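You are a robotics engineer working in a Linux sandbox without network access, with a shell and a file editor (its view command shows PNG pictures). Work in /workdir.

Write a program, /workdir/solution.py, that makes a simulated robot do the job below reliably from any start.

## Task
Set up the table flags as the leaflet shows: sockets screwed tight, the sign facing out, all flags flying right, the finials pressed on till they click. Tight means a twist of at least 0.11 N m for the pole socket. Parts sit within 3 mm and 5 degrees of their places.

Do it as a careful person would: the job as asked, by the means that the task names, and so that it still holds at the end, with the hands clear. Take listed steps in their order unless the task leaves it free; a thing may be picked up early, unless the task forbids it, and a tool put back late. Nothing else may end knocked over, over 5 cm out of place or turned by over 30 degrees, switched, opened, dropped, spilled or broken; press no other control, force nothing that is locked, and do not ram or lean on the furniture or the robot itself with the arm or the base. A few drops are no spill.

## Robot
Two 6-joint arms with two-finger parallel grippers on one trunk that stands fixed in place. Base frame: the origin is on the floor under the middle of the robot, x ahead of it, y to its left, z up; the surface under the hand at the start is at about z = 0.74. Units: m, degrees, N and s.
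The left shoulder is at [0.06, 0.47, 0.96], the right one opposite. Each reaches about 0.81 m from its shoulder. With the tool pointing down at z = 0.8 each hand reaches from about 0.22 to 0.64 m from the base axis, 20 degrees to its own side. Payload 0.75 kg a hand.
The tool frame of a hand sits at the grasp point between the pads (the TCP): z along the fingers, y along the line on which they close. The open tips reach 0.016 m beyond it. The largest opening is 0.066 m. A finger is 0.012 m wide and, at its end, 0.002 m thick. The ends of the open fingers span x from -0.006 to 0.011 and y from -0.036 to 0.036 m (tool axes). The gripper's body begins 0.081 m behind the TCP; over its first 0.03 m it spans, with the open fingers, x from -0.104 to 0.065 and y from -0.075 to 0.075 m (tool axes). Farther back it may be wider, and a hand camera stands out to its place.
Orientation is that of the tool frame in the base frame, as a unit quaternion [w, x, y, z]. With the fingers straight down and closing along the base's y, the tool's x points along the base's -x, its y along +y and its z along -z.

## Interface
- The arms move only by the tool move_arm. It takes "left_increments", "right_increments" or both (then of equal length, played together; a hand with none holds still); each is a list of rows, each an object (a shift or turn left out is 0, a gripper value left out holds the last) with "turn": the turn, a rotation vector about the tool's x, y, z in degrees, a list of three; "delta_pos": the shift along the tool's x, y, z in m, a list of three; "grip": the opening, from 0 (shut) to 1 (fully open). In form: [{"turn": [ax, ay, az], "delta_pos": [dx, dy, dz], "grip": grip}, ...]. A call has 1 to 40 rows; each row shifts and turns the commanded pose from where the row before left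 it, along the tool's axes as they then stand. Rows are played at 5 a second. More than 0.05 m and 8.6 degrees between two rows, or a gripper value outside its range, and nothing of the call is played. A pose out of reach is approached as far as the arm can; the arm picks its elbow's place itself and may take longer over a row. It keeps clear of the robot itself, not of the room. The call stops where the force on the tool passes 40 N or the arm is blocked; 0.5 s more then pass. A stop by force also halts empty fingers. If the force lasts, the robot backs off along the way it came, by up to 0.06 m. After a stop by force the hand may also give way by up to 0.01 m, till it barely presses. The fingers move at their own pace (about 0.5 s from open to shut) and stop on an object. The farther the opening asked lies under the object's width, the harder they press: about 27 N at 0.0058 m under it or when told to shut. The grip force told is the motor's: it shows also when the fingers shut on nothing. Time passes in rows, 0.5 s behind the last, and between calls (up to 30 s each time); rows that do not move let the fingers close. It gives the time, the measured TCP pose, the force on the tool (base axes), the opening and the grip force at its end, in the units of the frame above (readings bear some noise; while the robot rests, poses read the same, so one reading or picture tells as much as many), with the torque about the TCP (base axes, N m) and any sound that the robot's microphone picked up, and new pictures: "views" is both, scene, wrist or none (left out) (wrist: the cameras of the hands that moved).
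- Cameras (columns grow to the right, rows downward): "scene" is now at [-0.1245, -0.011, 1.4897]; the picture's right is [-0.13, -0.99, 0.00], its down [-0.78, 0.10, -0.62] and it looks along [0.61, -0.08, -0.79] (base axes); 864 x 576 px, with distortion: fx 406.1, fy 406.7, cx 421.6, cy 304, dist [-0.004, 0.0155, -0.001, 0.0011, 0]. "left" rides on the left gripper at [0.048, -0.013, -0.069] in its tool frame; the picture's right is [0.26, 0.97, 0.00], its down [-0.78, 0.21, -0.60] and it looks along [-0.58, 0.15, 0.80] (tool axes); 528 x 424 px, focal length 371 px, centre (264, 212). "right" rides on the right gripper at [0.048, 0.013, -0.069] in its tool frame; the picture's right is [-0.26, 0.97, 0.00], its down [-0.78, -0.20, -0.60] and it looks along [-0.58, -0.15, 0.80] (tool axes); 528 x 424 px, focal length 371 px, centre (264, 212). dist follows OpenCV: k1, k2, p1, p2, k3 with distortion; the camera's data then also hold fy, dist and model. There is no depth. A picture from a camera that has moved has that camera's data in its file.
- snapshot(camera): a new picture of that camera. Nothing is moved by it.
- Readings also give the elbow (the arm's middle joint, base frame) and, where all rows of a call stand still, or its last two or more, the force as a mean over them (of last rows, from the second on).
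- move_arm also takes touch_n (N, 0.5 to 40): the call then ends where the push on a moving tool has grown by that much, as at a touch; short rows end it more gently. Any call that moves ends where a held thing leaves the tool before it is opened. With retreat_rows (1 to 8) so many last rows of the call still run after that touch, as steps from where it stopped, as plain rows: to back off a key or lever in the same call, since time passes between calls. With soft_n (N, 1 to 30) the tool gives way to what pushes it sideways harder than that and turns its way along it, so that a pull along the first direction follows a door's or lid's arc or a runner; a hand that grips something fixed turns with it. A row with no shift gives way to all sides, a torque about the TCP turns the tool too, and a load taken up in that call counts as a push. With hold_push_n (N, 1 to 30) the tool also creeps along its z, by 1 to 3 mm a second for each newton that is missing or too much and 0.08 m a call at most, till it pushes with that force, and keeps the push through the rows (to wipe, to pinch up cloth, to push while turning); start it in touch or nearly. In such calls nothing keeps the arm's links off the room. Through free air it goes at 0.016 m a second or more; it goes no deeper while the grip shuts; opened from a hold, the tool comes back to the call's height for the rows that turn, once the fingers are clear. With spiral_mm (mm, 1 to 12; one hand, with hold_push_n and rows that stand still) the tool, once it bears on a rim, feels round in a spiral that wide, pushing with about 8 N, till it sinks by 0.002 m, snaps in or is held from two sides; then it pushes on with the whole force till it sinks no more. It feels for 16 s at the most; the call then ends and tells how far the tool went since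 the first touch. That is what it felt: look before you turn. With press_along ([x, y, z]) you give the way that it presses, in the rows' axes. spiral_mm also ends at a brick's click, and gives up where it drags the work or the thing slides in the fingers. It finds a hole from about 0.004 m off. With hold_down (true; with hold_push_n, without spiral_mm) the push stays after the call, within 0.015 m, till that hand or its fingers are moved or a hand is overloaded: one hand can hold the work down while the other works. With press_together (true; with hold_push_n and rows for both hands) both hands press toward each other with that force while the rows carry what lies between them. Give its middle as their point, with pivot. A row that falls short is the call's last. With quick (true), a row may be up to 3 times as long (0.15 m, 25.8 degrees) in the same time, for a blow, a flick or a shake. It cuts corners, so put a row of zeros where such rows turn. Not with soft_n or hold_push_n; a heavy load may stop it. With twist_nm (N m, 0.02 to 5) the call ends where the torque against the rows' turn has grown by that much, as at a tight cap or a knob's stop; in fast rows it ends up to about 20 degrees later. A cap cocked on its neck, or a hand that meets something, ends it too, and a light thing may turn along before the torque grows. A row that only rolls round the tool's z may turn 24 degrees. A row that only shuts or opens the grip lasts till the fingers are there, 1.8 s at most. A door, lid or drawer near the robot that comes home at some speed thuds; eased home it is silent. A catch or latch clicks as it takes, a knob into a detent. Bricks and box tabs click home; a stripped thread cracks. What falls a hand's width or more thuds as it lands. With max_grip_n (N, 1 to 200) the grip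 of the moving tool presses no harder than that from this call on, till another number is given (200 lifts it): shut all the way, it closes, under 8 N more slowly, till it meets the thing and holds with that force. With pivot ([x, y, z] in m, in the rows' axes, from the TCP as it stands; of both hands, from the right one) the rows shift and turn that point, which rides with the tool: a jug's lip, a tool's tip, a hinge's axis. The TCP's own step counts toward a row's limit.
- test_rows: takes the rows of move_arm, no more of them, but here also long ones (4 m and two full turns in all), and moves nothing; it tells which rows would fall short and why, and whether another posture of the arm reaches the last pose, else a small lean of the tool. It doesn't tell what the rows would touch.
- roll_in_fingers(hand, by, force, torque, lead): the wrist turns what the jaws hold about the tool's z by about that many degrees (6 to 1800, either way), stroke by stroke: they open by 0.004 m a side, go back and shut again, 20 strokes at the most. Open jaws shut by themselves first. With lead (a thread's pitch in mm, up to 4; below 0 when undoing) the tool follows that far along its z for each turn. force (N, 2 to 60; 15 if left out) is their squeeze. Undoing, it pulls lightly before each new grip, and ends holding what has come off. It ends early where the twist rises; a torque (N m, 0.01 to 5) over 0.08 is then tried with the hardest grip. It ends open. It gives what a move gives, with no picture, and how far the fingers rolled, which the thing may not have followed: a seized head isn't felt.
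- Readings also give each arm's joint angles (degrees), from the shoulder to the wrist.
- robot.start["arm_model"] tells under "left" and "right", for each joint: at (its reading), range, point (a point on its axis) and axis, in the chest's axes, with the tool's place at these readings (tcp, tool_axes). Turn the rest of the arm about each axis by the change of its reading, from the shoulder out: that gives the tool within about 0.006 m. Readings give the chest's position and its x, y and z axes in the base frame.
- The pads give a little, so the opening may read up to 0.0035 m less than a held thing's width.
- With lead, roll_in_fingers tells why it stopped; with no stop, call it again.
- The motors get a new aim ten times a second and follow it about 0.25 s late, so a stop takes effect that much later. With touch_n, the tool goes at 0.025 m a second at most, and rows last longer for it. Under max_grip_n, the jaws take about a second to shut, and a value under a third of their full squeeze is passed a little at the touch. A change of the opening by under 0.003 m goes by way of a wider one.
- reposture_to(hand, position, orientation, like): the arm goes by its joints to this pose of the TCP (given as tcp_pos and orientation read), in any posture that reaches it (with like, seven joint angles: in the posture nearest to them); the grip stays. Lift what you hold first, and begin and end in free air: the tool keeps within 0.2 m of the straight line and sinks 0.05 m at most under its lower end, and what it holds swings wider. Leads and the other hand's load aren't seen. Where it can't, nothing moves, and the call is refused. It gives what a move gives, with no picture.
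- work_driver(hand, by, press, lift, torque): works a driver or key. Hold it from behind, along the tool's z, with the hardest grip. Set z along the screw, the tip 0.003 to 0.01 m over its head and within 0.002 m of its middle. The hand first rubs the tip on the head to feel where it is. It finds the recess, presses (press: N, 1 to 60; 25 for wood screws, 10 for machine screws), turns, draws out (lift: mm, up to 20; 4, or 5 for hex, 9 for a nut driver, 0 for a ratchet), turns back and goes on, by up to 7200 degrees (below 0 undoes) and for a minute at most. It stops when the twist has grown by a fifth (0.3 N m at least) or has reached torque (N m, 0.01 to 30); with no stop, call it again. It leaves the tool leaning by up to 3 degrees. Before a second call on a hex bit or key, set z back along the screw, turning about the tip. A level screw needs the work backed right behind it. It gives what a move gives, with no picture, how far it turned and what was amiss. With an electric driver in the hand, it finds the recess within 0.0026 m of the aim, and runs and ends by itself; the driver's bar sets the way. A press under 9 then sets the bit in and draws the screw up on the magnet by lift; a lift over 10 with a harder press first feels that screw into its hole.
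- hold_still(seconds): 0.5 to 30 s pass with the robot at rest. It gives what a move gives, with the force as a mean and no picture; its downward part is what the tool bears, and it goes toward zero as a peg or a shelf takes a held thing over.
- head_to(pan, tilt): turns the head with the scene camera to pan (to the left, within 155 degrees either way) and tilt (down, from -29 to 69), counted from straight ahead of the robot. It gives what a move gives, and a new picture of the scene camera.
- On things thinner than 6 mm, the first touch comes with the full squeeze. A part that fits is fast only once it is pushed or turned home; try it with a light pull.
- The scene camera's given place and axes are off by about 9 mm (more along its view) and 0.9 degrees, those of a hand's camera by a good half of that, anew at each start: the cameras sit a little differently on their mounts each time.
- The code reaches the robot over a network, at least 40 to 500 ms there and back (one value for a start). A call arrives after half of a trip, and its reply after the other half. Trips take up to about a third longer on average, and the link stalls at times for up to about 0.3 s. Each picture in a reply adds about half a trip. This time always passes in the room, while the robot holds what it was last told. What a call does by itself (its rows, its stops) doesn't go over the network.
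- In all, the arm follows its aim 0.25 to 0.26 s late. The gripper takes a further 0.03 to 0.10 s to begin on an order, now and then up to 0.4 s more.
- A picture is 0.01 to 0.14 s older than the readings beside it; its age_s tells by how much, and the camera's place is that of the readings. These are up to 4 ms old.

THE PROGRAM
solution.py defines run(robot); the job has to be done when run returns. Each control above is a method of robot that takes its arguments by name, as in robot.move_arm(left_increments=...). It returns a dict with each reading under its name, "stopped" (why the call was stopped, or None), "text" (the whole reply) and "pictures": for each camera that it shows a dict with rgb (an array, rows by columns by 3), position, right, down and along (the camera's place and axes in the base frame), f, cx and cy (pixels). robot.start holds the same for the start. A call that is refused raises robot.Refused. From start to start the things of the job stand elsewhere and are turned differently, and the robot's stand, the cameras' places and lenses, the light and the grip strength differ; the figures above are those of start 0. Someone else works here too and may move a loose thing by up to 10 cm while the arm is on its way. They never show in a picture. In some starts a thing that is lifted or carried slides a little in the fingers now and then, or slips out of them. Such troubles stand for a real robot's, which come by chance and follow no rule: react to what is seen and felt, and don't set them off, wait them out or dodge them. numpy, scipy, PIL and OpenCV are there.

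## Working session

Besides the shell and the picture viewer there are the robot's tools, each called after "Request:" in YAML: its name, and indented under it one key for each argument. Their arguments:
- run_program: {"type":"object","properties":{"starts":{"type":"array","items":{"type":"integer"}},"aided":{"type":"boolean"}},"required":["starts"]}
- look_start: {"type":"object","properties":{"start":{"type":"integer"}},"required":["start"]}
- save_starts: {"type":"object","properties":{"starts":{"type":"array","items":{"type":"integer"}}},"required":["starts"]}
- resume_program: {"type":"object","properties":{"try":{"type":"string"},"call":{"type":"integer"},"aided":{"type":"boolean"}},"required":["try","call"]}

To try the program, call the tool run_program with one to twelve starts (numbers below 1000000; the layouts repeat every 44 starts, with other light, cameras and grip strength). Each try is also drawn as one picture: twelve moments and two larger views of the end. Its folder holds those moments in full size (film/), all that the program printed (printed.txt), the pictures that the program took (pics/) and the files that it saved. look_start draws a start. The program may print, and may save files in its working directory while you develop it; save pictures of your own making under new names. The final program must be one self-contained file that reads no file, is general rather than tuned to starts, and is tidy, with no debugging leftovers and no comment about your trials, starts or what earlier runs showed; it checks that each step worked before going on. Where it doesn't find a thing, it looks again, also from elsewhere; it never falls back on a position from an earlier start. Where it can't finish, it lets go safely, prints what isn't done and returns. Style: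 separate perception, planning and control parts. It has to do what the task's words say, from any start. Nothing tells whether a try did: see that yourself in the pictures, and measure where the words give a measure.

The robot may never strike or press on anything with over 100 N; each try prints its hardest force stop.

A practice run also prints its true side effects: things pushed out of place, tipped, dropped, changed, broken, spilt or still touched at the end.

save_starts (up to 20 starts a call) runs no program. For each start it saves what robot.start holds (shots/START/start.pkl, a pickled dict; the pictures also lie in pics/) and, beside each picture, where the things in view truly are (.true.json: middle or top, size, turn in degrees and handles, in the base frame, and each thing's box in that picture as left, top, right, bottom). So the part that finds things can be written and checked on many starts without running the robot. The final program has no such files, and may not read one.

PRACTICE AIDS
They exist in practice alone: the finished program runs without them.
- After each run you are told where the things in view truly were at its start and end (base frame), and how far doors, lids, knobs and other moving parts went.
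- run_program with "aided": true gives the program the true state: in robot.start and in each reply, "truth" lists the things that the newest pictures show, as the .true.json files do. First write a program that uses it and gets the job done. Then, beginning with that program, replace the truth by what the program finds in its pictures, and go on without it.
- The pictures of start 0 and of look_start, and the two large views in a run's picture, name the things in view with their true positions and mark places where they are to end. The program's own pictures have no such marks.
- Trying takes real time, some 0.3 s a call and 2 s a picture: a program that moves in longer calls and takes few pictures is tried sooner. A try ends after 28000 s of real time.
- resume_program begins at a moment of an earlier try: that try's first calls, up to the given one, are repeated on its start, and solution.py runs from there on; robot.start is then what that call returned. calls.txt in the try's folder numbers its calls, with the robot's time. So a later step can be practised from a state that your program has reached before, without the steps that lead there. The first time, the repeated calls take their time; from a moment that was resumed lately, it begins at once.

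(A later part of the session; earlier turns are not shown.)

View /workdir/v/f1.png

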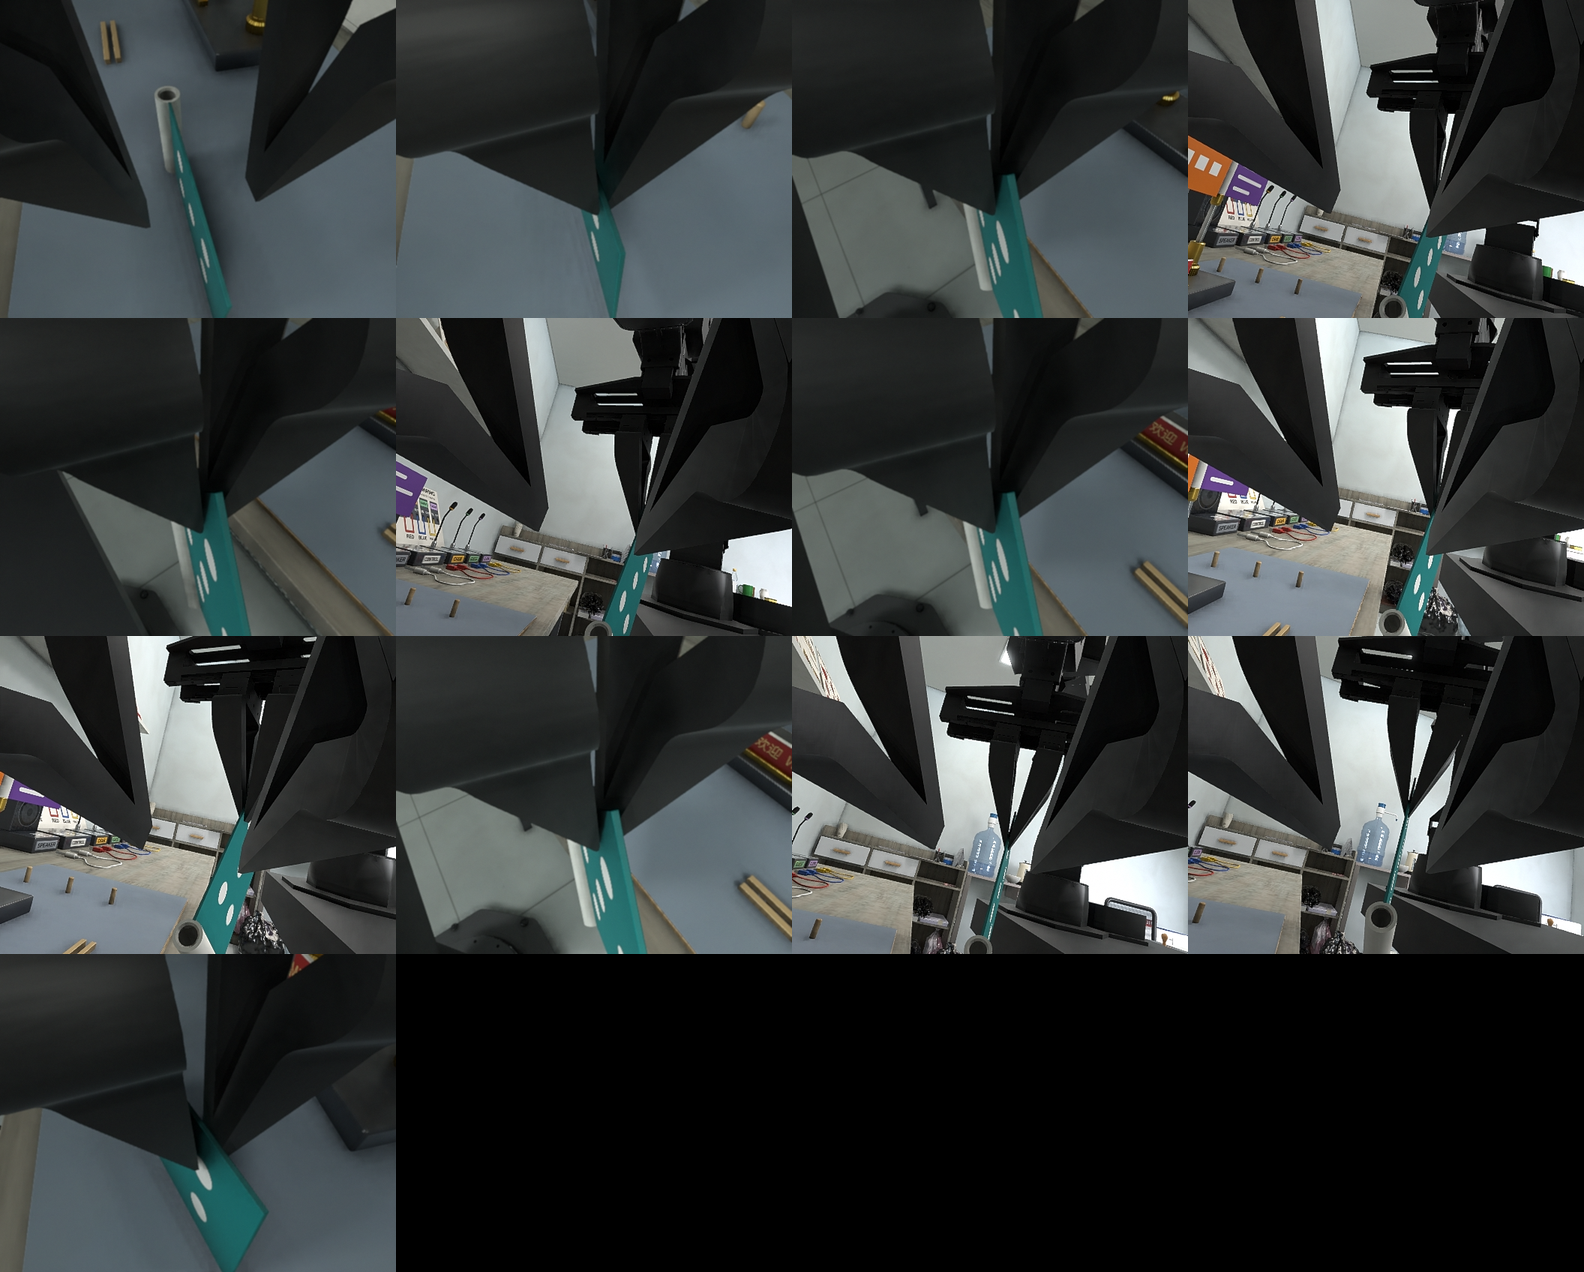

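```bash
cd /workdir; cat dev/p3_planning.py
```

```text
# ======================================================================================
# Planning
# ======================================================================================

# ---- the arms ----

JOINT_LOW = np.array([-170, -95, 20, -165, -100, -168]) * DEG
JOINT_HIGH = np.array([170, 67, 165, 165, 120, 168]) * DEG
JOINT_SAG = np.array([0, 1.08, 0.51, 0.45, 0.4, 0]) * DEG
JOINT_SLACK = np.array([0.26, 0, 0, 0.06, 0.06, 0.3]) * DEG
JOINT_LOADED_SLACK = np.array([0, 0.70, 0.39, 0, 0, 0]) * DEG
JOINT_STIFFNESS = np.array([50, 265, 227, 10, 37, 10.0])
ROBOT_DECK = np.array([(-1, -1, 0), (0.19, 1, 0.835)])
UPPER_ARM, FOREARM, HAND_LENGTH = np.array([0.0596, 0, 0.3]), 0.3, 0.1997


def grip_axes(heading, lean):
    """Tool axes for fingers that close level and lean from straight down toward the heading."""
    return turn_z(heading) @ turn_y(-lean) @ np.diag([-1.0, 1.0, -1.0])


class Linkage:
    """The nominal kinematics of one arm in the robot's base frame."""

    def __init__(self, side):
        self.sign = -1 if side == 'left' else 1
        self.shoulder = np.array([0.06, -0.47 * self.sign, 0.96])

    def chain(self, q):
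        """The tool's pose, a point on each joint's axis, and these axes."""
        waist = turn_z(self.sign * q[0])
        fore = waist @ turn_y(q[1] + q[2])
        rolled = fore @ turn_z(self.sign * q[3])
        tool = rolled @ turn_y(q[4]) @ turn_z(self.sign * q[5])
        elbow = self.shoulder + waist @ turn_y(q[1]) @ UPPER_ARM
        wrist = elbow + FOREARM * fore[:, 2]
        points = np.array([self.shoulder, self.shoulder, elbow, wrist, wrist, wrist])
        axes = np.array([self.sign * UP, waist[:, 1], waist[:, 1], self.sign * fore[:, 2], rolled[:, 1],
                         self.sign * tool[:, 2]])
        return pose(wrist + HAND_LENGTH * tool[:, 2], tool), points, axes

    def tool(self, q):
        return self.chain(q)[0]

    def jacobian(self, q, point=(0, 0, 0)):
        """The shift of a point on the tool and the tool's turn, in base axes, for each joint's turn."""
        tool, points, axes = self.chain(q)
        return np.r_[np.cross(axes, carry(tool, point) - points).T, axes.T]

    def levers(self, q):
        """Roughly, how hard the arm's weight turns each joint."""
        tool, points, axes = self.chain(q)
        middle = points[3] + 0.1 * tool[:3, 2]
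        return (np.cross(middle - points, -UP) * axes).sum(1) / [1, 0.5, 0.3, 0.1, 0.1, 1]

    def joints(self, tool):
        """Joint angles for a tool pose, or None where the wrist is out of reach."""
        wrist = tool[:3, 3] - HAND_LENGTH * tool[:3, 2] - self.shoulder
        upper, crook = np.linalg.norm(UPPER_ARM), np.arctan2(UPPER_ARM[0], UPPER_ARM[2])
        cosine = (wrist @ wrist - upper ** 2 - FOREARM ** 2) / (2 * upper * FOREARM)
        if abs(cosine) > 1:
            return None
        bend, waist = np.arccos(cosine), np.arctan2(wrist[1], wrist[0])
        rise = (np.arctan2(np.hypot(wrist[0], wrist[1]), wrist[2])
                - np.arctan2(FOREARM * np.sin(bend), upper + FOREARM * cosine))
        rest = (turn_z(waist) @ turn_y(rise + bend)).T @ tool[:3, :3]
        return np.array([self.sign * waist, rise - crook, bend + crook, self.sign * np.arctan2(rest[1, 2], rest[0, 2]),
                         np.arccos(np.clip(rest[2, 2], -1, 1)), self.sign * np.arctan2(rest[2, 1], -rest[2, 0])])


class Calibration:
    """Learns from the hand's pictures where the tool truly is for given joint readings.

    A Kalman filter over the base's place, the joints' zeros, their sag and play, and a
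    remainder that holds only near the posture of the last picture.
    """
    BASE, ZERO, SAG, PLAY, REST = (slice(k, k + 6) for k in range(0, 30, 6))
    REST_SPREAD = spread(1.0, 0.35)
    PICTURE_SPREAD = spread(0.35, 0.15)

    def __init__(self, linkage, base):
        self.linkage, self.base = linkage, base
        self.state = np.zeros(30)
        deviations = np.r_[[0.010] * 3, [0.006, 0.006, 0.012], np.array([1.2, 1.2, 1.5, 2.5, 2.5, 2.5]) * DEG,
                           np.array([0, 0.5, 0.5, 0.5, 0.5, 0]) * DEG, np.array([0.1, 0.1, 0.1, 0.3, 0.3, 0.3]) * DEG]
        self.covariance = np.diag(np.r_[deviations ** 2, np.diag(self.REST_SPREAD)])
        self.anchor = np.zeros(6)

    def _nearness(self, q):
        return np.exp(-0.5 * np.sum(((q - self.anchor) / ([0.3] * 3 + [0.7] * 3)) ** 2))

    def _bend(self, state, q, drift):
        return state[self.ZERO] + state[self.SAG] * self.linkage.levers(q) + state[self.PLAY] * drift

    def true_tool(self, q, drift, state=None):
        state = self.state if state is None else state
        return (from_twist(state[self.BASE]) @ self.base @ self.linkage.tool(q + self._bend(state, q, drift))
                @ from_twist(state[self.REST] * self._nearness(q)))

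    def joints(self, tool, drift=0.0):
        """The joint readings at which the tool truly has this pose, or None."""
        goal = inverse(from_twist(self.state[self.BASE]) @ self.base) @ tool
        q = self.linkage.joints(goal)
        for _ in range(2):
            if q is None:
                return None
            true = self.linkage.joints(goal @ from_twist(-self.state[self.REST] * self._nearness(q)))
            q = None if true is None else true - self._bend(self.state, q, drift)
        return q

    def predict(self, q, drift):
        """Moves the remainder to this posture; gives the tool's pose and its covariance."""
        fade = np.ones(30)
        fade[self.REST] = self._nearness(q)
        self.state *= fade
        self.covariance *= np.outer(fade, fade)
        self.covariance[self.REST, self.REST] += (1 - fade[-1] ** 2) * self.REST_SPREAD
        self.anchor = q
        tool = self.true_tool(q, drift)
        self.effect = np.array([to_twist(inverse(tool) @ self.true_tool(q, drift, self.state + 1e-5 * axis))
                                for axis in np.eye(30)]).T / 1e-5
        return tool, self.effect @ self.covariance @ self.effect.T + self.PICTURE_SPREAD

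    def loosen(self):
        """Allows for the plinth having crept, since all places are reckoned from it."""
        self.covariance[self.BASE, self.BASE] += spread(np.array([2.0, 2.0, 0]), np.array([0, 0, 0.5]))

    def correct(self, error, before, after):
        """Takes in that a picture moved the predicted pose by error and shrank its covariance."""
        gain = self.covariance @ self.effect.T @ np.linalg.inv(before)
        self.state += gain @ error
        self.covariance -= gain @ (before - after) @ gain.T


# ---- free postures and ways ----

def between(start, goal, count):
    """Poses on the straight way from start to goal, without the start."""
    swing = Rotation.from_matrix(goal[:3, :3] @ start[:3, :3].T).as_rotvec()
    return [pose(start[:3, 3] + share * (goal[:3, 3] - start[:3, 3]), turn(share * swing) @ start[:3, :3])
            for share in np.arange(1, count + 1) / count]


def gap(a, b):
    """Distance and angle between two poses."""
    twist = to_twist(inverse(a) @ b)
    return np.linalg.norm(twist[:3]), np.linalg.norm(twist[3:])


def hand_beads(opening):
    finger = FINGER_BEADS + [0, opening / 2, 0, 0]
    return np.r_[finger, finger * [1, -1, 1, 1], BODY_BEADS]


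def strain(q):
    """Grows near the arm's full stretch, the wrist's dead point and the joints' ends."""
    elbow, forearm, wrist, roll = np.abs(q[2:]) / DEG
    beyond = [(55 - elbow) / 20, (34 - elbow) / 6, (elbow - 145) / 15, (forearm - 90) / 50,
              (30 - wrist) / 15, (11 - wrist) / 1.5, (wrist - 95) / 20, (roll - 120) / 35]
    return np.sum(np.maximum(beyond, 0) ** 2) + 0.05 * (q[3] ** 2 + q[5] ** 2)


def crowding(clearance):
    return np.inf if clearance < 0.001 else 3 * max(0, 1 - clearance / 0.012) ** 2


class Space:
    """Tells which postures and ways are free for one arm, with its hand and load as given.

    Whim adds chance to the costs, so that a step that has failed is tried in another way.
    """
    chance = np.random.default_rng(0)

    def __init__(self, calibration, moving, obstacles, whim=0.0):
        self.calibration, self.moving, self.obstacles, self.whim = calibration, moving, obstacles, whim
        self.boxes = np.r_[FURNITURE, [ROBOT_DECK + calibration.base[:3, 3]]]

    def posture(self, tool):
        """Joint readings for a tool pose, or None if it is out of range or near the wrist's dead point."""
        q = self.calibration.joints(tool)
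        if q is None or (q < JOINT_LOW).any() or (q > JOINT_HIGH).any() or q[4] < 6 * DEG:
            return None
        return q

    def spheres(self, q):
        tool = self.calibration.true_tool(q, 0.0)
        nominal, joints, _ = self.calibration.linkage.chain(q)
        elbow, wrist = carry(tool @ inverse(nominal), joints[2:4])
        return np.r_[carry_beads(tool, self.moving), np.c_[np.linspace(wrist, elbow, 7), np.full(7, 0.035)]]

    def clearance(self, q):
        return self.room(self.spheres(q))

    def room(self, spheres):
        centres, radii = spheres[:, :3], spheres[:, 3:]
        beyond = np.maximum(self.boxes[:, 0] - centres[:, None], centres[:, None] - self.boxes[:, 1])
        to_boxes = np.linalg.norm(np.maximum(beyond, 0), axis=-1) + np.minimum(beyond.max(-1), 0)
        to_beads = cdist(centres, self.obstacles[:, :3]) - self.obstacles[:, 3]
        return min((to_boxes - radii).min(), (to_beads - radii).min())

    def easiest(self, choices, dislike=lambda run: 0.0, keep=0.0):
        """Of several runs of tool poses, the one with the most ease and room beyond keep: (cost, run)."""
        rated = []
        for run in choices:
            postures = list(takewhile(lambda q: q is not None, map(self.posture, run)))
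            if len(postures) == len(run):
                cost = max(map(strain, postures)) + dislike(run) + self.whim * self.chance.random()
                rated.append((cost, postures, run))
        best = np.inf, None
        for cost, postures, run in sorted(rated, key=lambda entry: entry[0]):
            if cost < best[0]:
                cost += crowding(min(map(self.clearance, postures)) - keep)
                best = min(best, (cost, run), key=lambda entry: entry[0])
        return best

    def steps(self, start, goal, length, angle):
        """Evenly spaced postures from start to goal, without the start."""
        linkage = self.calibration.linkage
        sweep = [linkage.tool(q) for q in np.linspace(start, goal, 7)]
        shift, swing = 6 * np.max([gap(a, b) for a, b in zip(sweep, sweep[1:])], axis=0)
        count = int(max(shift / length, swing / angle, np.abs(goal - start).max() / (1.5 * angle))) + 1
        return list(np.linspace(start, goal, count + 1)[1:])

    def route(self, start, goal, margin=0.02):
        """Postures to pass on the way from start to goal, the goal included, or None."""
        ends = [(self.calibration.true_tool(q, 0.0), self.clearance(q)) for q in (start, goal)]
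        known = {}

        def free(a, b):
            key = (a.tobytes(), b.tobytes())
            if key not in known:
                known[key] = all(self.clearance(q) > needed(q) for q in self.steps(a, b, 0.012, 5 * DEG))
            return known[key]

        def needed(q):
            place = self.calibration.true_tool(q, 0.0)[:3, 3]
            near_ends = [0.7 * room - 0.001 + 0.1 * np.linalg.norm(place - tool[:3, 3]) for tool, room in ends]
            return min(margin, *near_ends)

        def lifted(tool):
            back = unit((carry(self.calibration.base, self.calibration.linkage.shoulder) - tool[:3, 3]) * [1, 1, 0])
            offsets = [rise * UP + pull * back for rise in (0, 0.05, 0.1, 0.17, 0.25) for pull in (0, 0.07, 0.15)]
            postures = [self.posture(shifted(tool, offset)) for offset in offsets[1:]]
            return [[]] + [[q] for q in postures if q is not None]

        ways = [[start] + a + b + [goal] for a in lifted(ends[0][0]) for b in lifted(ends[1][0])]
        for way in sorted(ways, key=lambda way: len(way) * 0.1 + np.abs(np.diff(way, axis=0))[:, :3].sum()):
            if all(free(a, b) for a, b in zip(way, way[1:])):
                return way[1:]
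        return None
```

```bash
cd /workdir; cat dev/p3z_grasps.py; cat dev/p1_kit.py
```

```text
# ---- grasps ----

PAD = np.array([0.003, 0.0, 0.006])
STAND_OFF = 0.045
WIDTH = {'socket': 0.0184, 'finial': 0.0166, 'pole': 0.008, 'flag': 0.014, 'sign': 0.004}
OPENING = {'socket': 0.040, 'finial': 0.036, 'pole': 0.030, 'flag': 0.034, 'sign': 0.024}


@dataclass(eq=False)
class Grasp:
    """A way to hold a part: the part's pose in the tool's frame, and how much it is disliked."""
    in_hand: np.ndarray
    cost: float


def grasp(height, lean, cost=0.0, heading=0, aside=0, short=0, shallow=0):
    """The pads meet at this height on the part, or short of it; in mm and degrees, and in the part's axes."""
    axes = grip_axes(heading * DEG, lean * DEG)
    spot = np.array([0, aside, height]) - turn_z(heading * DEG)[:, 0] * short - axes[:, 2] * shallow
    return Grasp(inverse(pose(spot * MM - axes @ PAD, axes)), cost)


FITTING_GRASPS = {
    'socket': ([grasp(29, lean, (lean / 50) ** 2) for lean in range(0, 71, 10)]
               + [grasp(29, lean, 0.5 + (lean / 50) ** 2, shallow=4) for lean in (50, 60, 70)]),
    'finial': ([grasp(20.4, lean, ((lean - 35) / 40) ** 2) for lean in range(10, 91, 10)]
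               + [grasp(20.4, lean, 0.5 + ((lean - 35) / 40) ** 2, shallow=4.5) for lean in range(40, 91, 10)]),
    'pole': [grasp(52, lean, ((lean - 50) / 30) ** 2) for lean in (50, 60, 70)],
    'flag': ([grasp(23, lean, ((lean - 50) / 40) ** 2 + (off / 45) ** 4, -90 + off, short=abs(off) / 13)
              for lean in (40, 50, 60, 70) for off in (-30, -15, 0, 15, 30, 40)]
             + [grasp(height, lean, cost + (off / 15) ** 2, 90 + off) for off in (-10, 0)
                for height, lean, cost in ((60, 10, 0.5), (60, 20, 0.5), (60, 30, 0.5), (62, 39, 1.5))]),
    'sign': [grasp(24, lean, (lean / 50) ** 2 + (aside / 50) ** 2, 90 * side, -aside * side)
             for lean in (0, 15, 30, 45) for side in (1, -1) for aside in (0, 20, 40)],
}
ODD_LEANS = (-110, -90, -70, -50, -40, -30, -20, 80, 100)
PASSING_GRASPS = {
    'socket': FITTING_GRASPS['socket'] + [grasp(29, lean, 1 + abs(lean) / 70, shallow=4) for lean in ODD_LEANS],
    'finial': FITTING_GRASPS['finial'] + [grasp(20.4, lean, 1 + abs(lean) / 70, shallow=4.5)
                                          for lean in ODD_LEANS + (-140, -125, 115, 130, 145)],
    'pole': ([grasp(height, lean, ((lean - 50) / 40) ** 2) for height in (130, 155) for lean in (30, 45, 60, 75, 90)]
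             + [grasp(height, lean, 3.0, shallow=6.5) for height in (52, 115) for lean in (60, 75, 90, 105)]),
    'flag': [grasp(58, lean, 0.0, 90, -80) for lean in (0, 15, 30, 45)],
    'sign': FITTING_GRASPS['sign'],
}


def on_cloth(kind, in_hand):
    return kind == 'flag' and carry(inverse(in_hand), PAD)[1] < -0.03


def held_flat(kind, in_hand):
    return kind == 'sign' or on_cloth(kind, in_hand)


def centred(kind, in_hand):
    """The nearest pose in the hand that the two flat pads allow."""
    normal, axis, spot = in_hand[:3, 0], in_hand[:3, 2], carry(inverse(in_hand), PAD)
    if held_flat(kind, in_hand):
        swing, spot = turn_between(normal, [0, np.sign(normal[1]), 0]), spot * [0, 1, 1]
    elif kind == 'finial':
        swing, spot = np.eye(3), BALL * UP
    else:
        swing, spot = turn_between(axis, unit(axis * [1, 0, 1])), spot * UP
    return pose(carry(in_hand, spot) * [1, 0, 1], swing @ in_hand[:3, :3]) @ pose(-spot)


def tool_poses(kind, where, in_hand):
    """The tool's poses, with the fingers closing level, that hold a part at this pose."""
    first = -yaw_of(where @ inverse(in_hand)) if where[2, 2] > 0.9 else 0.0
    spins = first + np.arange(0, 360, 10) * DEG if kind in ROUND else [0.0]
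    tools = [where @ pose(rotation=turn_z(angle)) @ inverse(in_hand) for angle in spins]
    return [tool for tool in tools if abs(tool[2, 1]) < 0.09 or kind not in ROUND]


def backed(tool, distance=STAND_OFF):
    return tool @ pose([0, 0, -distance])


def visit(space, kind, where, rise, in_hand, keep=0.0):
    """The easiest way to take or leave a part that goes up by rise: (cost, tool pose, raised tool pose).

    A flag turns on its pole, so high up it may fly another way.
    """
    def moved(tool, swing, height):
        return shifted(where, height * UP) @ pose(rotation=turn_z(swing * DEG)) @ inverse(where) @ tool

    swings = range(-45, 46, 15) if kind == 'flag' and rise > HEIGHT[kind] else [0]
    runs = ([tool, backed(tool), moved(tool, swing, rise)] + [moved(tool, swing, 0.0)] * bool(swing)
            for tool in tool_poses(kind, where, in_hand) for swing in swings)
    cost, run = space.easiest(runs, lambda run: gap(run[0], run[2])[1], keep)
    return (cost, run[0], run[2]) if run else (cost, None, None)


# ---- where to look from ----

def viewpoint(space, mount, spot, slope, width=0.0, across=None):
    """A tool pose whose camera has a clear sight of a spot and so much round it: (cost, pose).

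    The camera looks down at about the given slope and, if it can, at right angles to across.
    """
    def aimed(heading, lean, distance):
        axes = grip_axes(heading * DEG, lean * DEG)
        ray = axes @ mount[:3, :3] @ unit([0, -0.28 if width else -0.12, 1])
        return [pose(spot - distance * ray - axes @ mount[:3, 3], axes)]

    def dislike(run):
        line = carry(run[0], mount[:3, 3]) - spot
        distance, ray = np.linalg.norm(line), unit(line)
        sight = spot + np.arange(0.03, distance, 0.008)[:, None] * ray
        blocked = space.room(np.c_[sight, np.full(len(sight), 0.005)]) < 0
        skew = 0.0 if across is None else ray @ unit(across * [1, 1, 0])
        return (5 * blocked + 6 * skew ** 2 + 6 * (np.arcsin(ray[2]) - slope) ** 2
                + ((distance - 0.13 - 0.45 * width) / 0.12) ** 2)

    choices = (aimed(*entry) for entry in product(range(-100, 101, 10), range(-20, 71, 15), (0.14, 0.18, 0.23, 0.29)))
    cost, run = space.easiest(choices, dislike, keep=0.012)
    return cost, run and run[0]


def side_step(space, view, mount, start, bearer):
    """Where a hand's camera, covered as in the view, sees a bearer's top better than at start; None if nowhere near."""
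    def seen(tool):
        to_camera = inverse(tool @ mount)
        top = [carry(to_camera, bearer.top)]
        return sum((cdist(points, top) < 0.045).sum() for _, points, _ in view.outline(bearer.solids(), to_camera))

    steps = product((0.0, -0.025, -0.05, -0.08, -0.11), (0.0, -0.02, 0.02, -0.04, 0.04), [0.0])
    goals = [shifted(start, turn_z(yaw_of(start)) @ step) for step in steps]
    runs = [between(start, goal, 4) for goal in goals if seen(goal) > 1.6 * seen(start) + 15]
    run = space.easiest(runs, lambda run: 12 * gap(start, run[-1])[0] - 0.1 * seen(run[-1]))[1]
    return run and run[-1]


def calibration_poses(hand):
    """Unlike tool poses from which the plinth is in full view, the farthest first."""
    sign = hand.linkage.sign
    for aside, slope, width, heading in ((0.02, 50, 0.35, 10), (0.06, 70, 0.2, 50), (0.04, 40, 0.15, 25)):
        spot, across = np.array([0.06, -sign * aside, PLINTH_Z]), turn_z(sign * heading * DEG)[:, 1]
        tool = viewpoint(hand.space(FULL_OPENING), hand.mount, spot, slope * DEG, width, across)[1]
        if tool is not None:
            yield tool


# ---- how to turn a socket ----

@dataclass
class Arc:
    """The headings between which a hand can turn a socket, and the one that points away from its shoulder."""
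    merit: float = -np.inf
    hand: object = None
    lean: float = 0.0
    low: float = 0.0
    high: float = 0.0
    outward: float = 0.0


def neck_grasp(lean):
    return grasp(28, lean)


def base_grasp(lean):
    """The fingertips on a socket's base, with their lowest corner just clear of the plinth."""
    return grasp(2.4 + 3.9 * np.cos(lean * DEG) + 6.4 * np.sin(lean * DEG), lean, shallow=5)


def outward(hand, spot):
    """The heading from a hand's shoulder to a spot."""
    away = spot - carry(hand.calibration.base, hand.linkage.shoulder)
    return np.arctan2(away[1], away[0])


def widest_arc(hand, socket):
    """The lean and headings that give a hand long strokes on a socket. A stretched arm would drag the plinth."""
    space, best = hand.space(0.030, ignore=[socket, hand.other]), Arc()
    away = outward(hand, socket.foot)

    def bend(lean, heading):
        """How far elbow and wrist are from being straight, or zero where the hand is not free."""
        where = pose(socket.foot, turn_z(heading))
        neck, base = (where @ inverse(hold(lean).in_hand) for hold in (neck_grasp, base_grasp))
        q = space.posture(base)
        free = q is not None and space.easiest([[neck, backed(neck)]])[0] < 3 + space.whim
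        return min(q[2], 3.5 * q[4]) if free else 0.0

    for lean in range(0, 71, 10):
        bends = {heading: bend(lean, heading) for heading in away + np.arange(-100, 101, 5) * DEG}
        for least in np.array([53, 45, 30]) * DEG:
            for enough, group in groupby(bends, key=lambda heading: bends[heading] > least):
                run = list(group)
                if enough and len(run) > 4:
                    merit = np.log(run[-1] - run[0]) - 0.7 * lean * DEG + 2.5 * least
                    best = max(best, Arc(merit, hand, lean, run[0], run[-1], away), key=lambda arc: arc.merit)
    return best


# ---- how to carry a part ----

# Once a part is held, a way may pass this much closer to things than a plan would.
LENIENCE = 0.003


@dataclass
class Carry:
    """How a part gets to its place: the hand that takes it and, if it must be gripped anew, where and how."""
    cost: float = np.inf
    hand: object = None
    hold: Grasp = None
    station: np.ndarray = None
    next_holds: dict = None


def stations(part, base, parts, lying=False):
    """Poses between the two arms at which a part can be gripped anew: on the board, or in the air."""
    middle = base[1, 3]
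    if part.kind not in SET_DOWN:
        yaws = (0,) if part.kind in ROUND else (-20, 0, 20)
        return [pose([base[0, 3] + x, middle + y, 0.86], turn_z(yaw * DEG))
                for x, y, yaw in product((0.24, 0.30), (-0.06, 0, 0.06), yaws)]
    spots = [np.array([x, middle + y, BOARD_Z])
             for x, y in product((-0.125, -0.085, -0.045), (-0.1, -0.05, 0, 0.05, 0.1, 0.2))]
    others = np.concatenate([FIXED_BEADS] + [other.beads() for other in parts if other is not part])
    spots = [spot for spot in spots if cdist([spot], others[:, :3]).min() > 0.045]
    if lying:
        return [shifted(rest, spot) for spot in spots[::2] for rest, _ in resting_poses(part.kind)[1::2]]
    return [pose(spot) for spot in spots]


def grasp_costs(space, kind, grasps, where, rise):
    """The cost of each grasp that can take or leave a part at this pose."""
    costs = {hold: visit(space, kind, where, rise, hold.in_hand)[0] for hold in grasps}
    return {hold: cost for hold, cost in costs.items() if np.isfinite(cost)}


def best_grasp(space, kind, costs, where, rise):
    """Of grasps with their costs so far, the best that also serves at this pose: (cost, grasp, tool pose)."""
    best = np.inf, None, None
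    for hold in sorted(costs, key=lambda hold: costs[hold] + hold.cost):
        if costs[hold] + hold.cost < best[0]:
            cost, tool, _ = visit(space, kind, where, rise, hold.in_hand)
            best = min(best, (costs[hold] + hold.cost + cost, hold, tool), key=lambda entry: entry[0])
    return best


def taking_space(taker, part, giver_spheres):
    """The room for a hand that takes a part from the other one, with its fingers open and shut."""
    space = taker.space(OPENING[part.kind], ignore=[part, taker.other], also=giver_spheres)
    space.moving = np.r_[space.moving, hand_beads(WIDTH[part.kind])[:2 * len(FINGER_BEADS)]]
    return space


def plan_passing(part, giver, taker, next_holds, extra, limit, lying=False):
    """The easiest way, costing under limit, for the giver to bring a part to where the taker gets a next hold."""
    kind, best = part.kind, Carry(limit)
    least = extra + min((cost + hold.cost for hold, cost in next_holds.items()), default=np.inf)
    if least >= limit or taker.load is part and taker is not giver:
        return Carry()
    space, lift = giver.space(OPENING[kind], ignore=[part, giver.other]), LIFT if kind in SET_DOWN else 0.0
    if giver.load is part:
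        picks = {Grasp(giver.in_hand, 0.0): 0.0}
    else:
        picks = grasp_costs(space, kind, PASSING_GRASPS[kind], part.pose, part.rise)
    for station in stations(part, giver.calibration.base, giver.parts, lying):
        first, hold, tool = best_grasp(space, kind, picks, station, lift)
        if first + least < best.cost:
            there = [] if kind in SET_DOWN else [giver.spheres(tool), giver.spheres(backed(tool))]
            second = best_grasp(taking_space(taker, part, there), kind, next_holds, station, lift)[0]
            best = min(best, Carry(first + extra + second, giver, hold, station, next_holds), key=lambda way: way.cost)
    return best if best.hand else Carry()


def plan_carry(hands, part, seat, rise):
    """The easiest way to bring a part, loose or held, to a seat that it goes down into from rise above."""
    kind, best = part.kind, Carry()
    holder = next((hand for hand in hands if hand.load is part), None)
    spaces = {hand: hand.space(OPENING[kind], ignore=[part, hand.other]) for hand in hands}
    if holder and not on_cloth(kind, holder.in_hand):
        if np.isfinite(visit(spaces[holder], kind, seat, rise, holder.in_hand, -LENIENCE)[0]):
            return Carry(0.0, holder)
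    fits = {hand: grasp_costs(spaces[hand], kind, FITTING_GRASPS[kind], seat, rise) for hand in hands}
    for hand in [] if holder else hands:
        cost, hold, _ = best_grasp(spaces[hand], kind, fits[hand], part.pose, part.rise)
        best = min(best, Carry(cost, hand, hold), key=lambda way: way.cost)
    pairs = [(giver, taker) for giver, taker in product(hands, hands) if giver is not taker or kind in SET_DOWN]
    detours = [(giver, taker, fits[taker], 2.0, False) for giver, taker in pairs]
    if kind in SET_DOWN and not part.upright:
        detours += [(giver, taker, fits[taker], 4.0, True) for giver, taker in pairs]
    if kind not in SET_DOWN and holder:
        any_hold = dict.fromkeys(FITTING_GRASPS[kind] + PASSING_GRASPS[kind], 0.0)
        detours += [(holder, holder.other, any_hold, 30.0, False)]
    for giver, taker, next_holds, extra, lying in detours:
        detour = plan_passing(part, giver, taker, next_holds, extra, best.cost, lying)
        best = min(best, detour, key=lambda way: way.cost)
    return best


def plan_swing(hands, finial):
    """The hand and tool pose with which a seated finial is best gripped."""
    best, holds = (np.inf, None, None), dict.fromkeys(FITTING_GRASPS['finial'], 0.0)
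    for hand in hands:
        space = hand.space(OPENING['finial'], ignore=[finial, hand.other])
        cost, _, tool = best_grasp(space, 'finial', holds, finial.pose, 0.0)
        best = min(best, (cost, hand, tool), key=lambda entry: entry[0])
    return best[1:]


# ======================================================================================
# The shapes of the kit and of the hand
# ======================================================================================

class Solid:
    """A convex piece, and how it stands out against what is round it in a picture."""

    def __init__(self, points, tone='any', origin=None):
        self.points, self.tone, self.origin = np.asarray(points, float), tone, origin

    @cached_property
    def planes(self):
        if self.origin:
            return self.origin[0].planes @ inverse(self.origin[1])
        return np.unique(ConvexHull(self.points, qhull_options='QJ').equations.round(4), axis=0)

    def at(self, where):
        return Solid(carry(where, self.points), self.tone, (self, where))


def block(xs, ys, zs, tone='any', bevel=0.0):
    """A box between the given bounds, all in mm."""
    corners = np.array(list(product(xs, ys, zs)), float)
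    if bevel:
        inward = np.sign(corners.mean(0) - corners) * bevel
        corners = np.concatenate([corners + inward * (1 - axis) for axis in np.eye(3)])
    return Solid(corners * MM, tone)


def lathe(profile, tone='any', x=0.0, y=0.0):
    """An upright round piece from its (radius, height) pairs, all in mm."""
    around = np.arange(32) * np.pi / 16
    rings = [np.c_[x + r * np.cos(around), y + r * np.sin(around), np.full(32, z)] for r, z in profile]
    return Solid(np.concatenate(rings) * MM, tone)


TABLE_Z, BOARD_Z, PLINTH_Z = 0.740, 0.749, 0.771
STUDS = [np.array([0.074, y, PLINTH_Z]) for y in (-0.125, 0.0, 0.125)]
SLOT = np.array([0.030, 0.0, PLINTH_Z])
CUPS = [np.array([0.100, y, BOARD_Z]) for y in (0.230, 0.292, 0.354)]

BOARD = [block((-160, 160), (-410, 410), (749, 749), 'board')]
PLINTH = [block((17.5, 102.5), (-160, 160), (749, 771), 'dark', bevel=2)]
SLOT_RIM = [block((24.8, 35.2), (-64, 64), (771, 778), 'brass')]
STUD = [lathe([(2.9, 0), (2.9, 9), (1.9, 10)], 'bright')]
WOODWORK = ([lathe([(9.4, 749), (9.4, 779)], 'wood', 100, y) for y in (230, 292, 354)]
            + [lathe([(3.4, 749), (3.4, 753.4)], 'wood', -85.5, y) for y in (230, 292, 354)])

SHAPES = {
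    'socket': [lathe([(13.4, 0), (13.9, 0.5), (13.9, 10.1), (11.7, 11.8)], 'brass'),
               lathe([(9.2, 5), (9.2, 41.3), (8.5, 42)], 'brass')],
    'finial': [lathe([(7.1, 0), (7.1, 11.4), (5, 14)], 'brass'),
               lathe([(8.3 * np.cos(a), 20.4 + 8.3 * np.sin(a)) for a in np.linspace(-1.5, 1.5, 15)], 'brass')],
    'pole': [lathe([(5, 80.5), (6.9, 83.5), (6.9, 97.2)], 'brass'),
             lathe([(3.1, 0), (4, 0.9), (4, 179.1), (3.1, 180)], 'pale')],
    'flag': [lathe([(7, 0), (7, 70)], 'pale'), block((-1, 1), (-112, -6.9), (0, 70), 'dyed')],
    'sign': [block((-2, 2), (-60, 60), (0, 34))],
}
SIGN_FACE = [block((-2, -1.9), (-59.7, 59.7), (0.5, 33.3), 'red')]
ROUND = ('socket', 'finial', 'pole')
SET_DOWN = ('socket', 'finial')
COLLAR, BALL, LIFT = 0.0972, 0.0204, 0.035
# A mast is a pole with its flag, whose loose sleeve hangs toward the cloth.
SHAPES['mast'] = ([solid.at(pose([0, -0.0007, 0])) for solid in SHAPES['flag']]
                  + [solid.at(pose(-COLLAR * UP)) for solid in SHAPES['pole']])
HEIGHT = {'socket': 0.042, 'finial': 0.0287, 'pole': 0.180, 'flag': 0.070, 'sign': 0.034, 'mast': 0.180 - COLLAR,
          'stud': 0.010, 'slot': 0.007}

FULL_OPENING = 0.066
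FINGER = np.array([[9.4, 0, 14.9], [-0.6, 0, 14.9], [9.4, 1.77, 14.9], [-0.6, 1.77, 14.9], [22.8, 4.87, -35],
                   [-18.4, 4.87, -35], [19.3, 23.7, -35], [-8, 18, -35]]) * MM
KNUCKLE = block((-24, 28), (5, 30), (-62, -33)).points


def fingers(opening, piece=FINGER):
    """Both fingers in the tool's frame."""
    return [Solid((piece + [0, opening / 2, 0]) * [1, side, 1], 'dark') for side in (1, -1)]


def beads(*rows):
    """Spheres that stand in for a shape in clearance checks; a row is (xs, ys, zs, radius) in mm."""
    return np.array([[*centre, row[3]] for row in rows for centre in product(*row[:3])], float) * MM


def carry_beads(where, spheres):
    return np.c_[carry(where, spheres[:, :3]), spheres[:, 3]]


BEADS = {
    'socket': beads(([-6, 6], [-6, 6], [6], 6.5), ([0], [0], [14, 21, 28, 34], 10)),
    'finial': beads(([0], [0], [6, 13, 20.4], 8.5)),
    'pole': beads(([0], [0], range(4, 180, 7), 4.5), ([0], [0], [85, 91], 7.5)),
    'flag': beads(([0], [0], range(7, 64, 8), 7.5), ([0], range(-109, -10, 12), range(3, 70, 16), 3)),
    'sign': beads(([0], range(-57, 58, 9), [3, 17, 31], 3)),
}
FINGER_BEADS = beads(([2, 7], [1], [12], 3), ([-2, 4, 10], [3.5], [2], 4), ([-6, 3, 12], [7], [-12], 6),
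                     ([-9, 2, 13], [12], [-28], 9), ([-10, 14], [17], [-48], 14))
BODY_BEADS = beads(([0], range(-60, 61, 20), [-78], 21), ([-3], [0], [-110, -140, -170, -200], 32),
                   ([-50], [0], [-120], 20), ([-83], [0], [-118], 29), ([55], [-13, 13], [-77], 14),
                   ([35], [0], [-85], 12))
# Table, board, plinth, slot, sign holder, the leaning leaflet (three steps), things beside the board, wall shelf.
FURNITURE = np.array([[(-200, -1200, 0), (800, 1200, 740)], [(-160, -410, 0), (160, 410, 749)],
                      [(17.5, -160, 0), (102.5, 160, 771)], [(25, -64, 0), (35, 64, 778)],
                      [(-93, -122, 0), (-77, -38, 758)], [(175, -310, 0), (800, 310, 780)],
                      [(210, -320, 0), (800, 320, 830)], [(250, -330, 0), (800, 330, 1010)],
                      [(150, -1200, 0), (800, -450, 1100)], [(230, -1200, 1250), (800, 1200, 2000)]]) * MM
FIXED_BEADS = beads(([100], [230, 292, 354], [757, 770], 11), ([74], [-125, 0, 125], [777], 4),
                    ([-85.5], [230, 292, 354], [750], 4))


@dataclass(eq=False)
class Part:
    """A part of the kit. Its pose has the origin at its foot and z along its axis; lifted by rise, it is free."""
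    kind: str
    pose: np.ndarray
    colour: str = 'brass'
    fitted: bool = False
    rise: float = LIFT

    @property
    def foot(self):
        return self.pose[:3, 3]

    @property
    def axis(self):
        return self.pose[:3, 2]

    @property
    def top(self):
        return self.foot + HEIGHT[self.kind] * self.axis

    @property
    def upright(self):
        return self.axis[2] > 0.9

    def solids(self):
        return [solid.at(self.pose) for solid in SHAPES[self.kind]]

    def beads(self):
        return carry_beads(self.pose, BEADS[self.kind])
```

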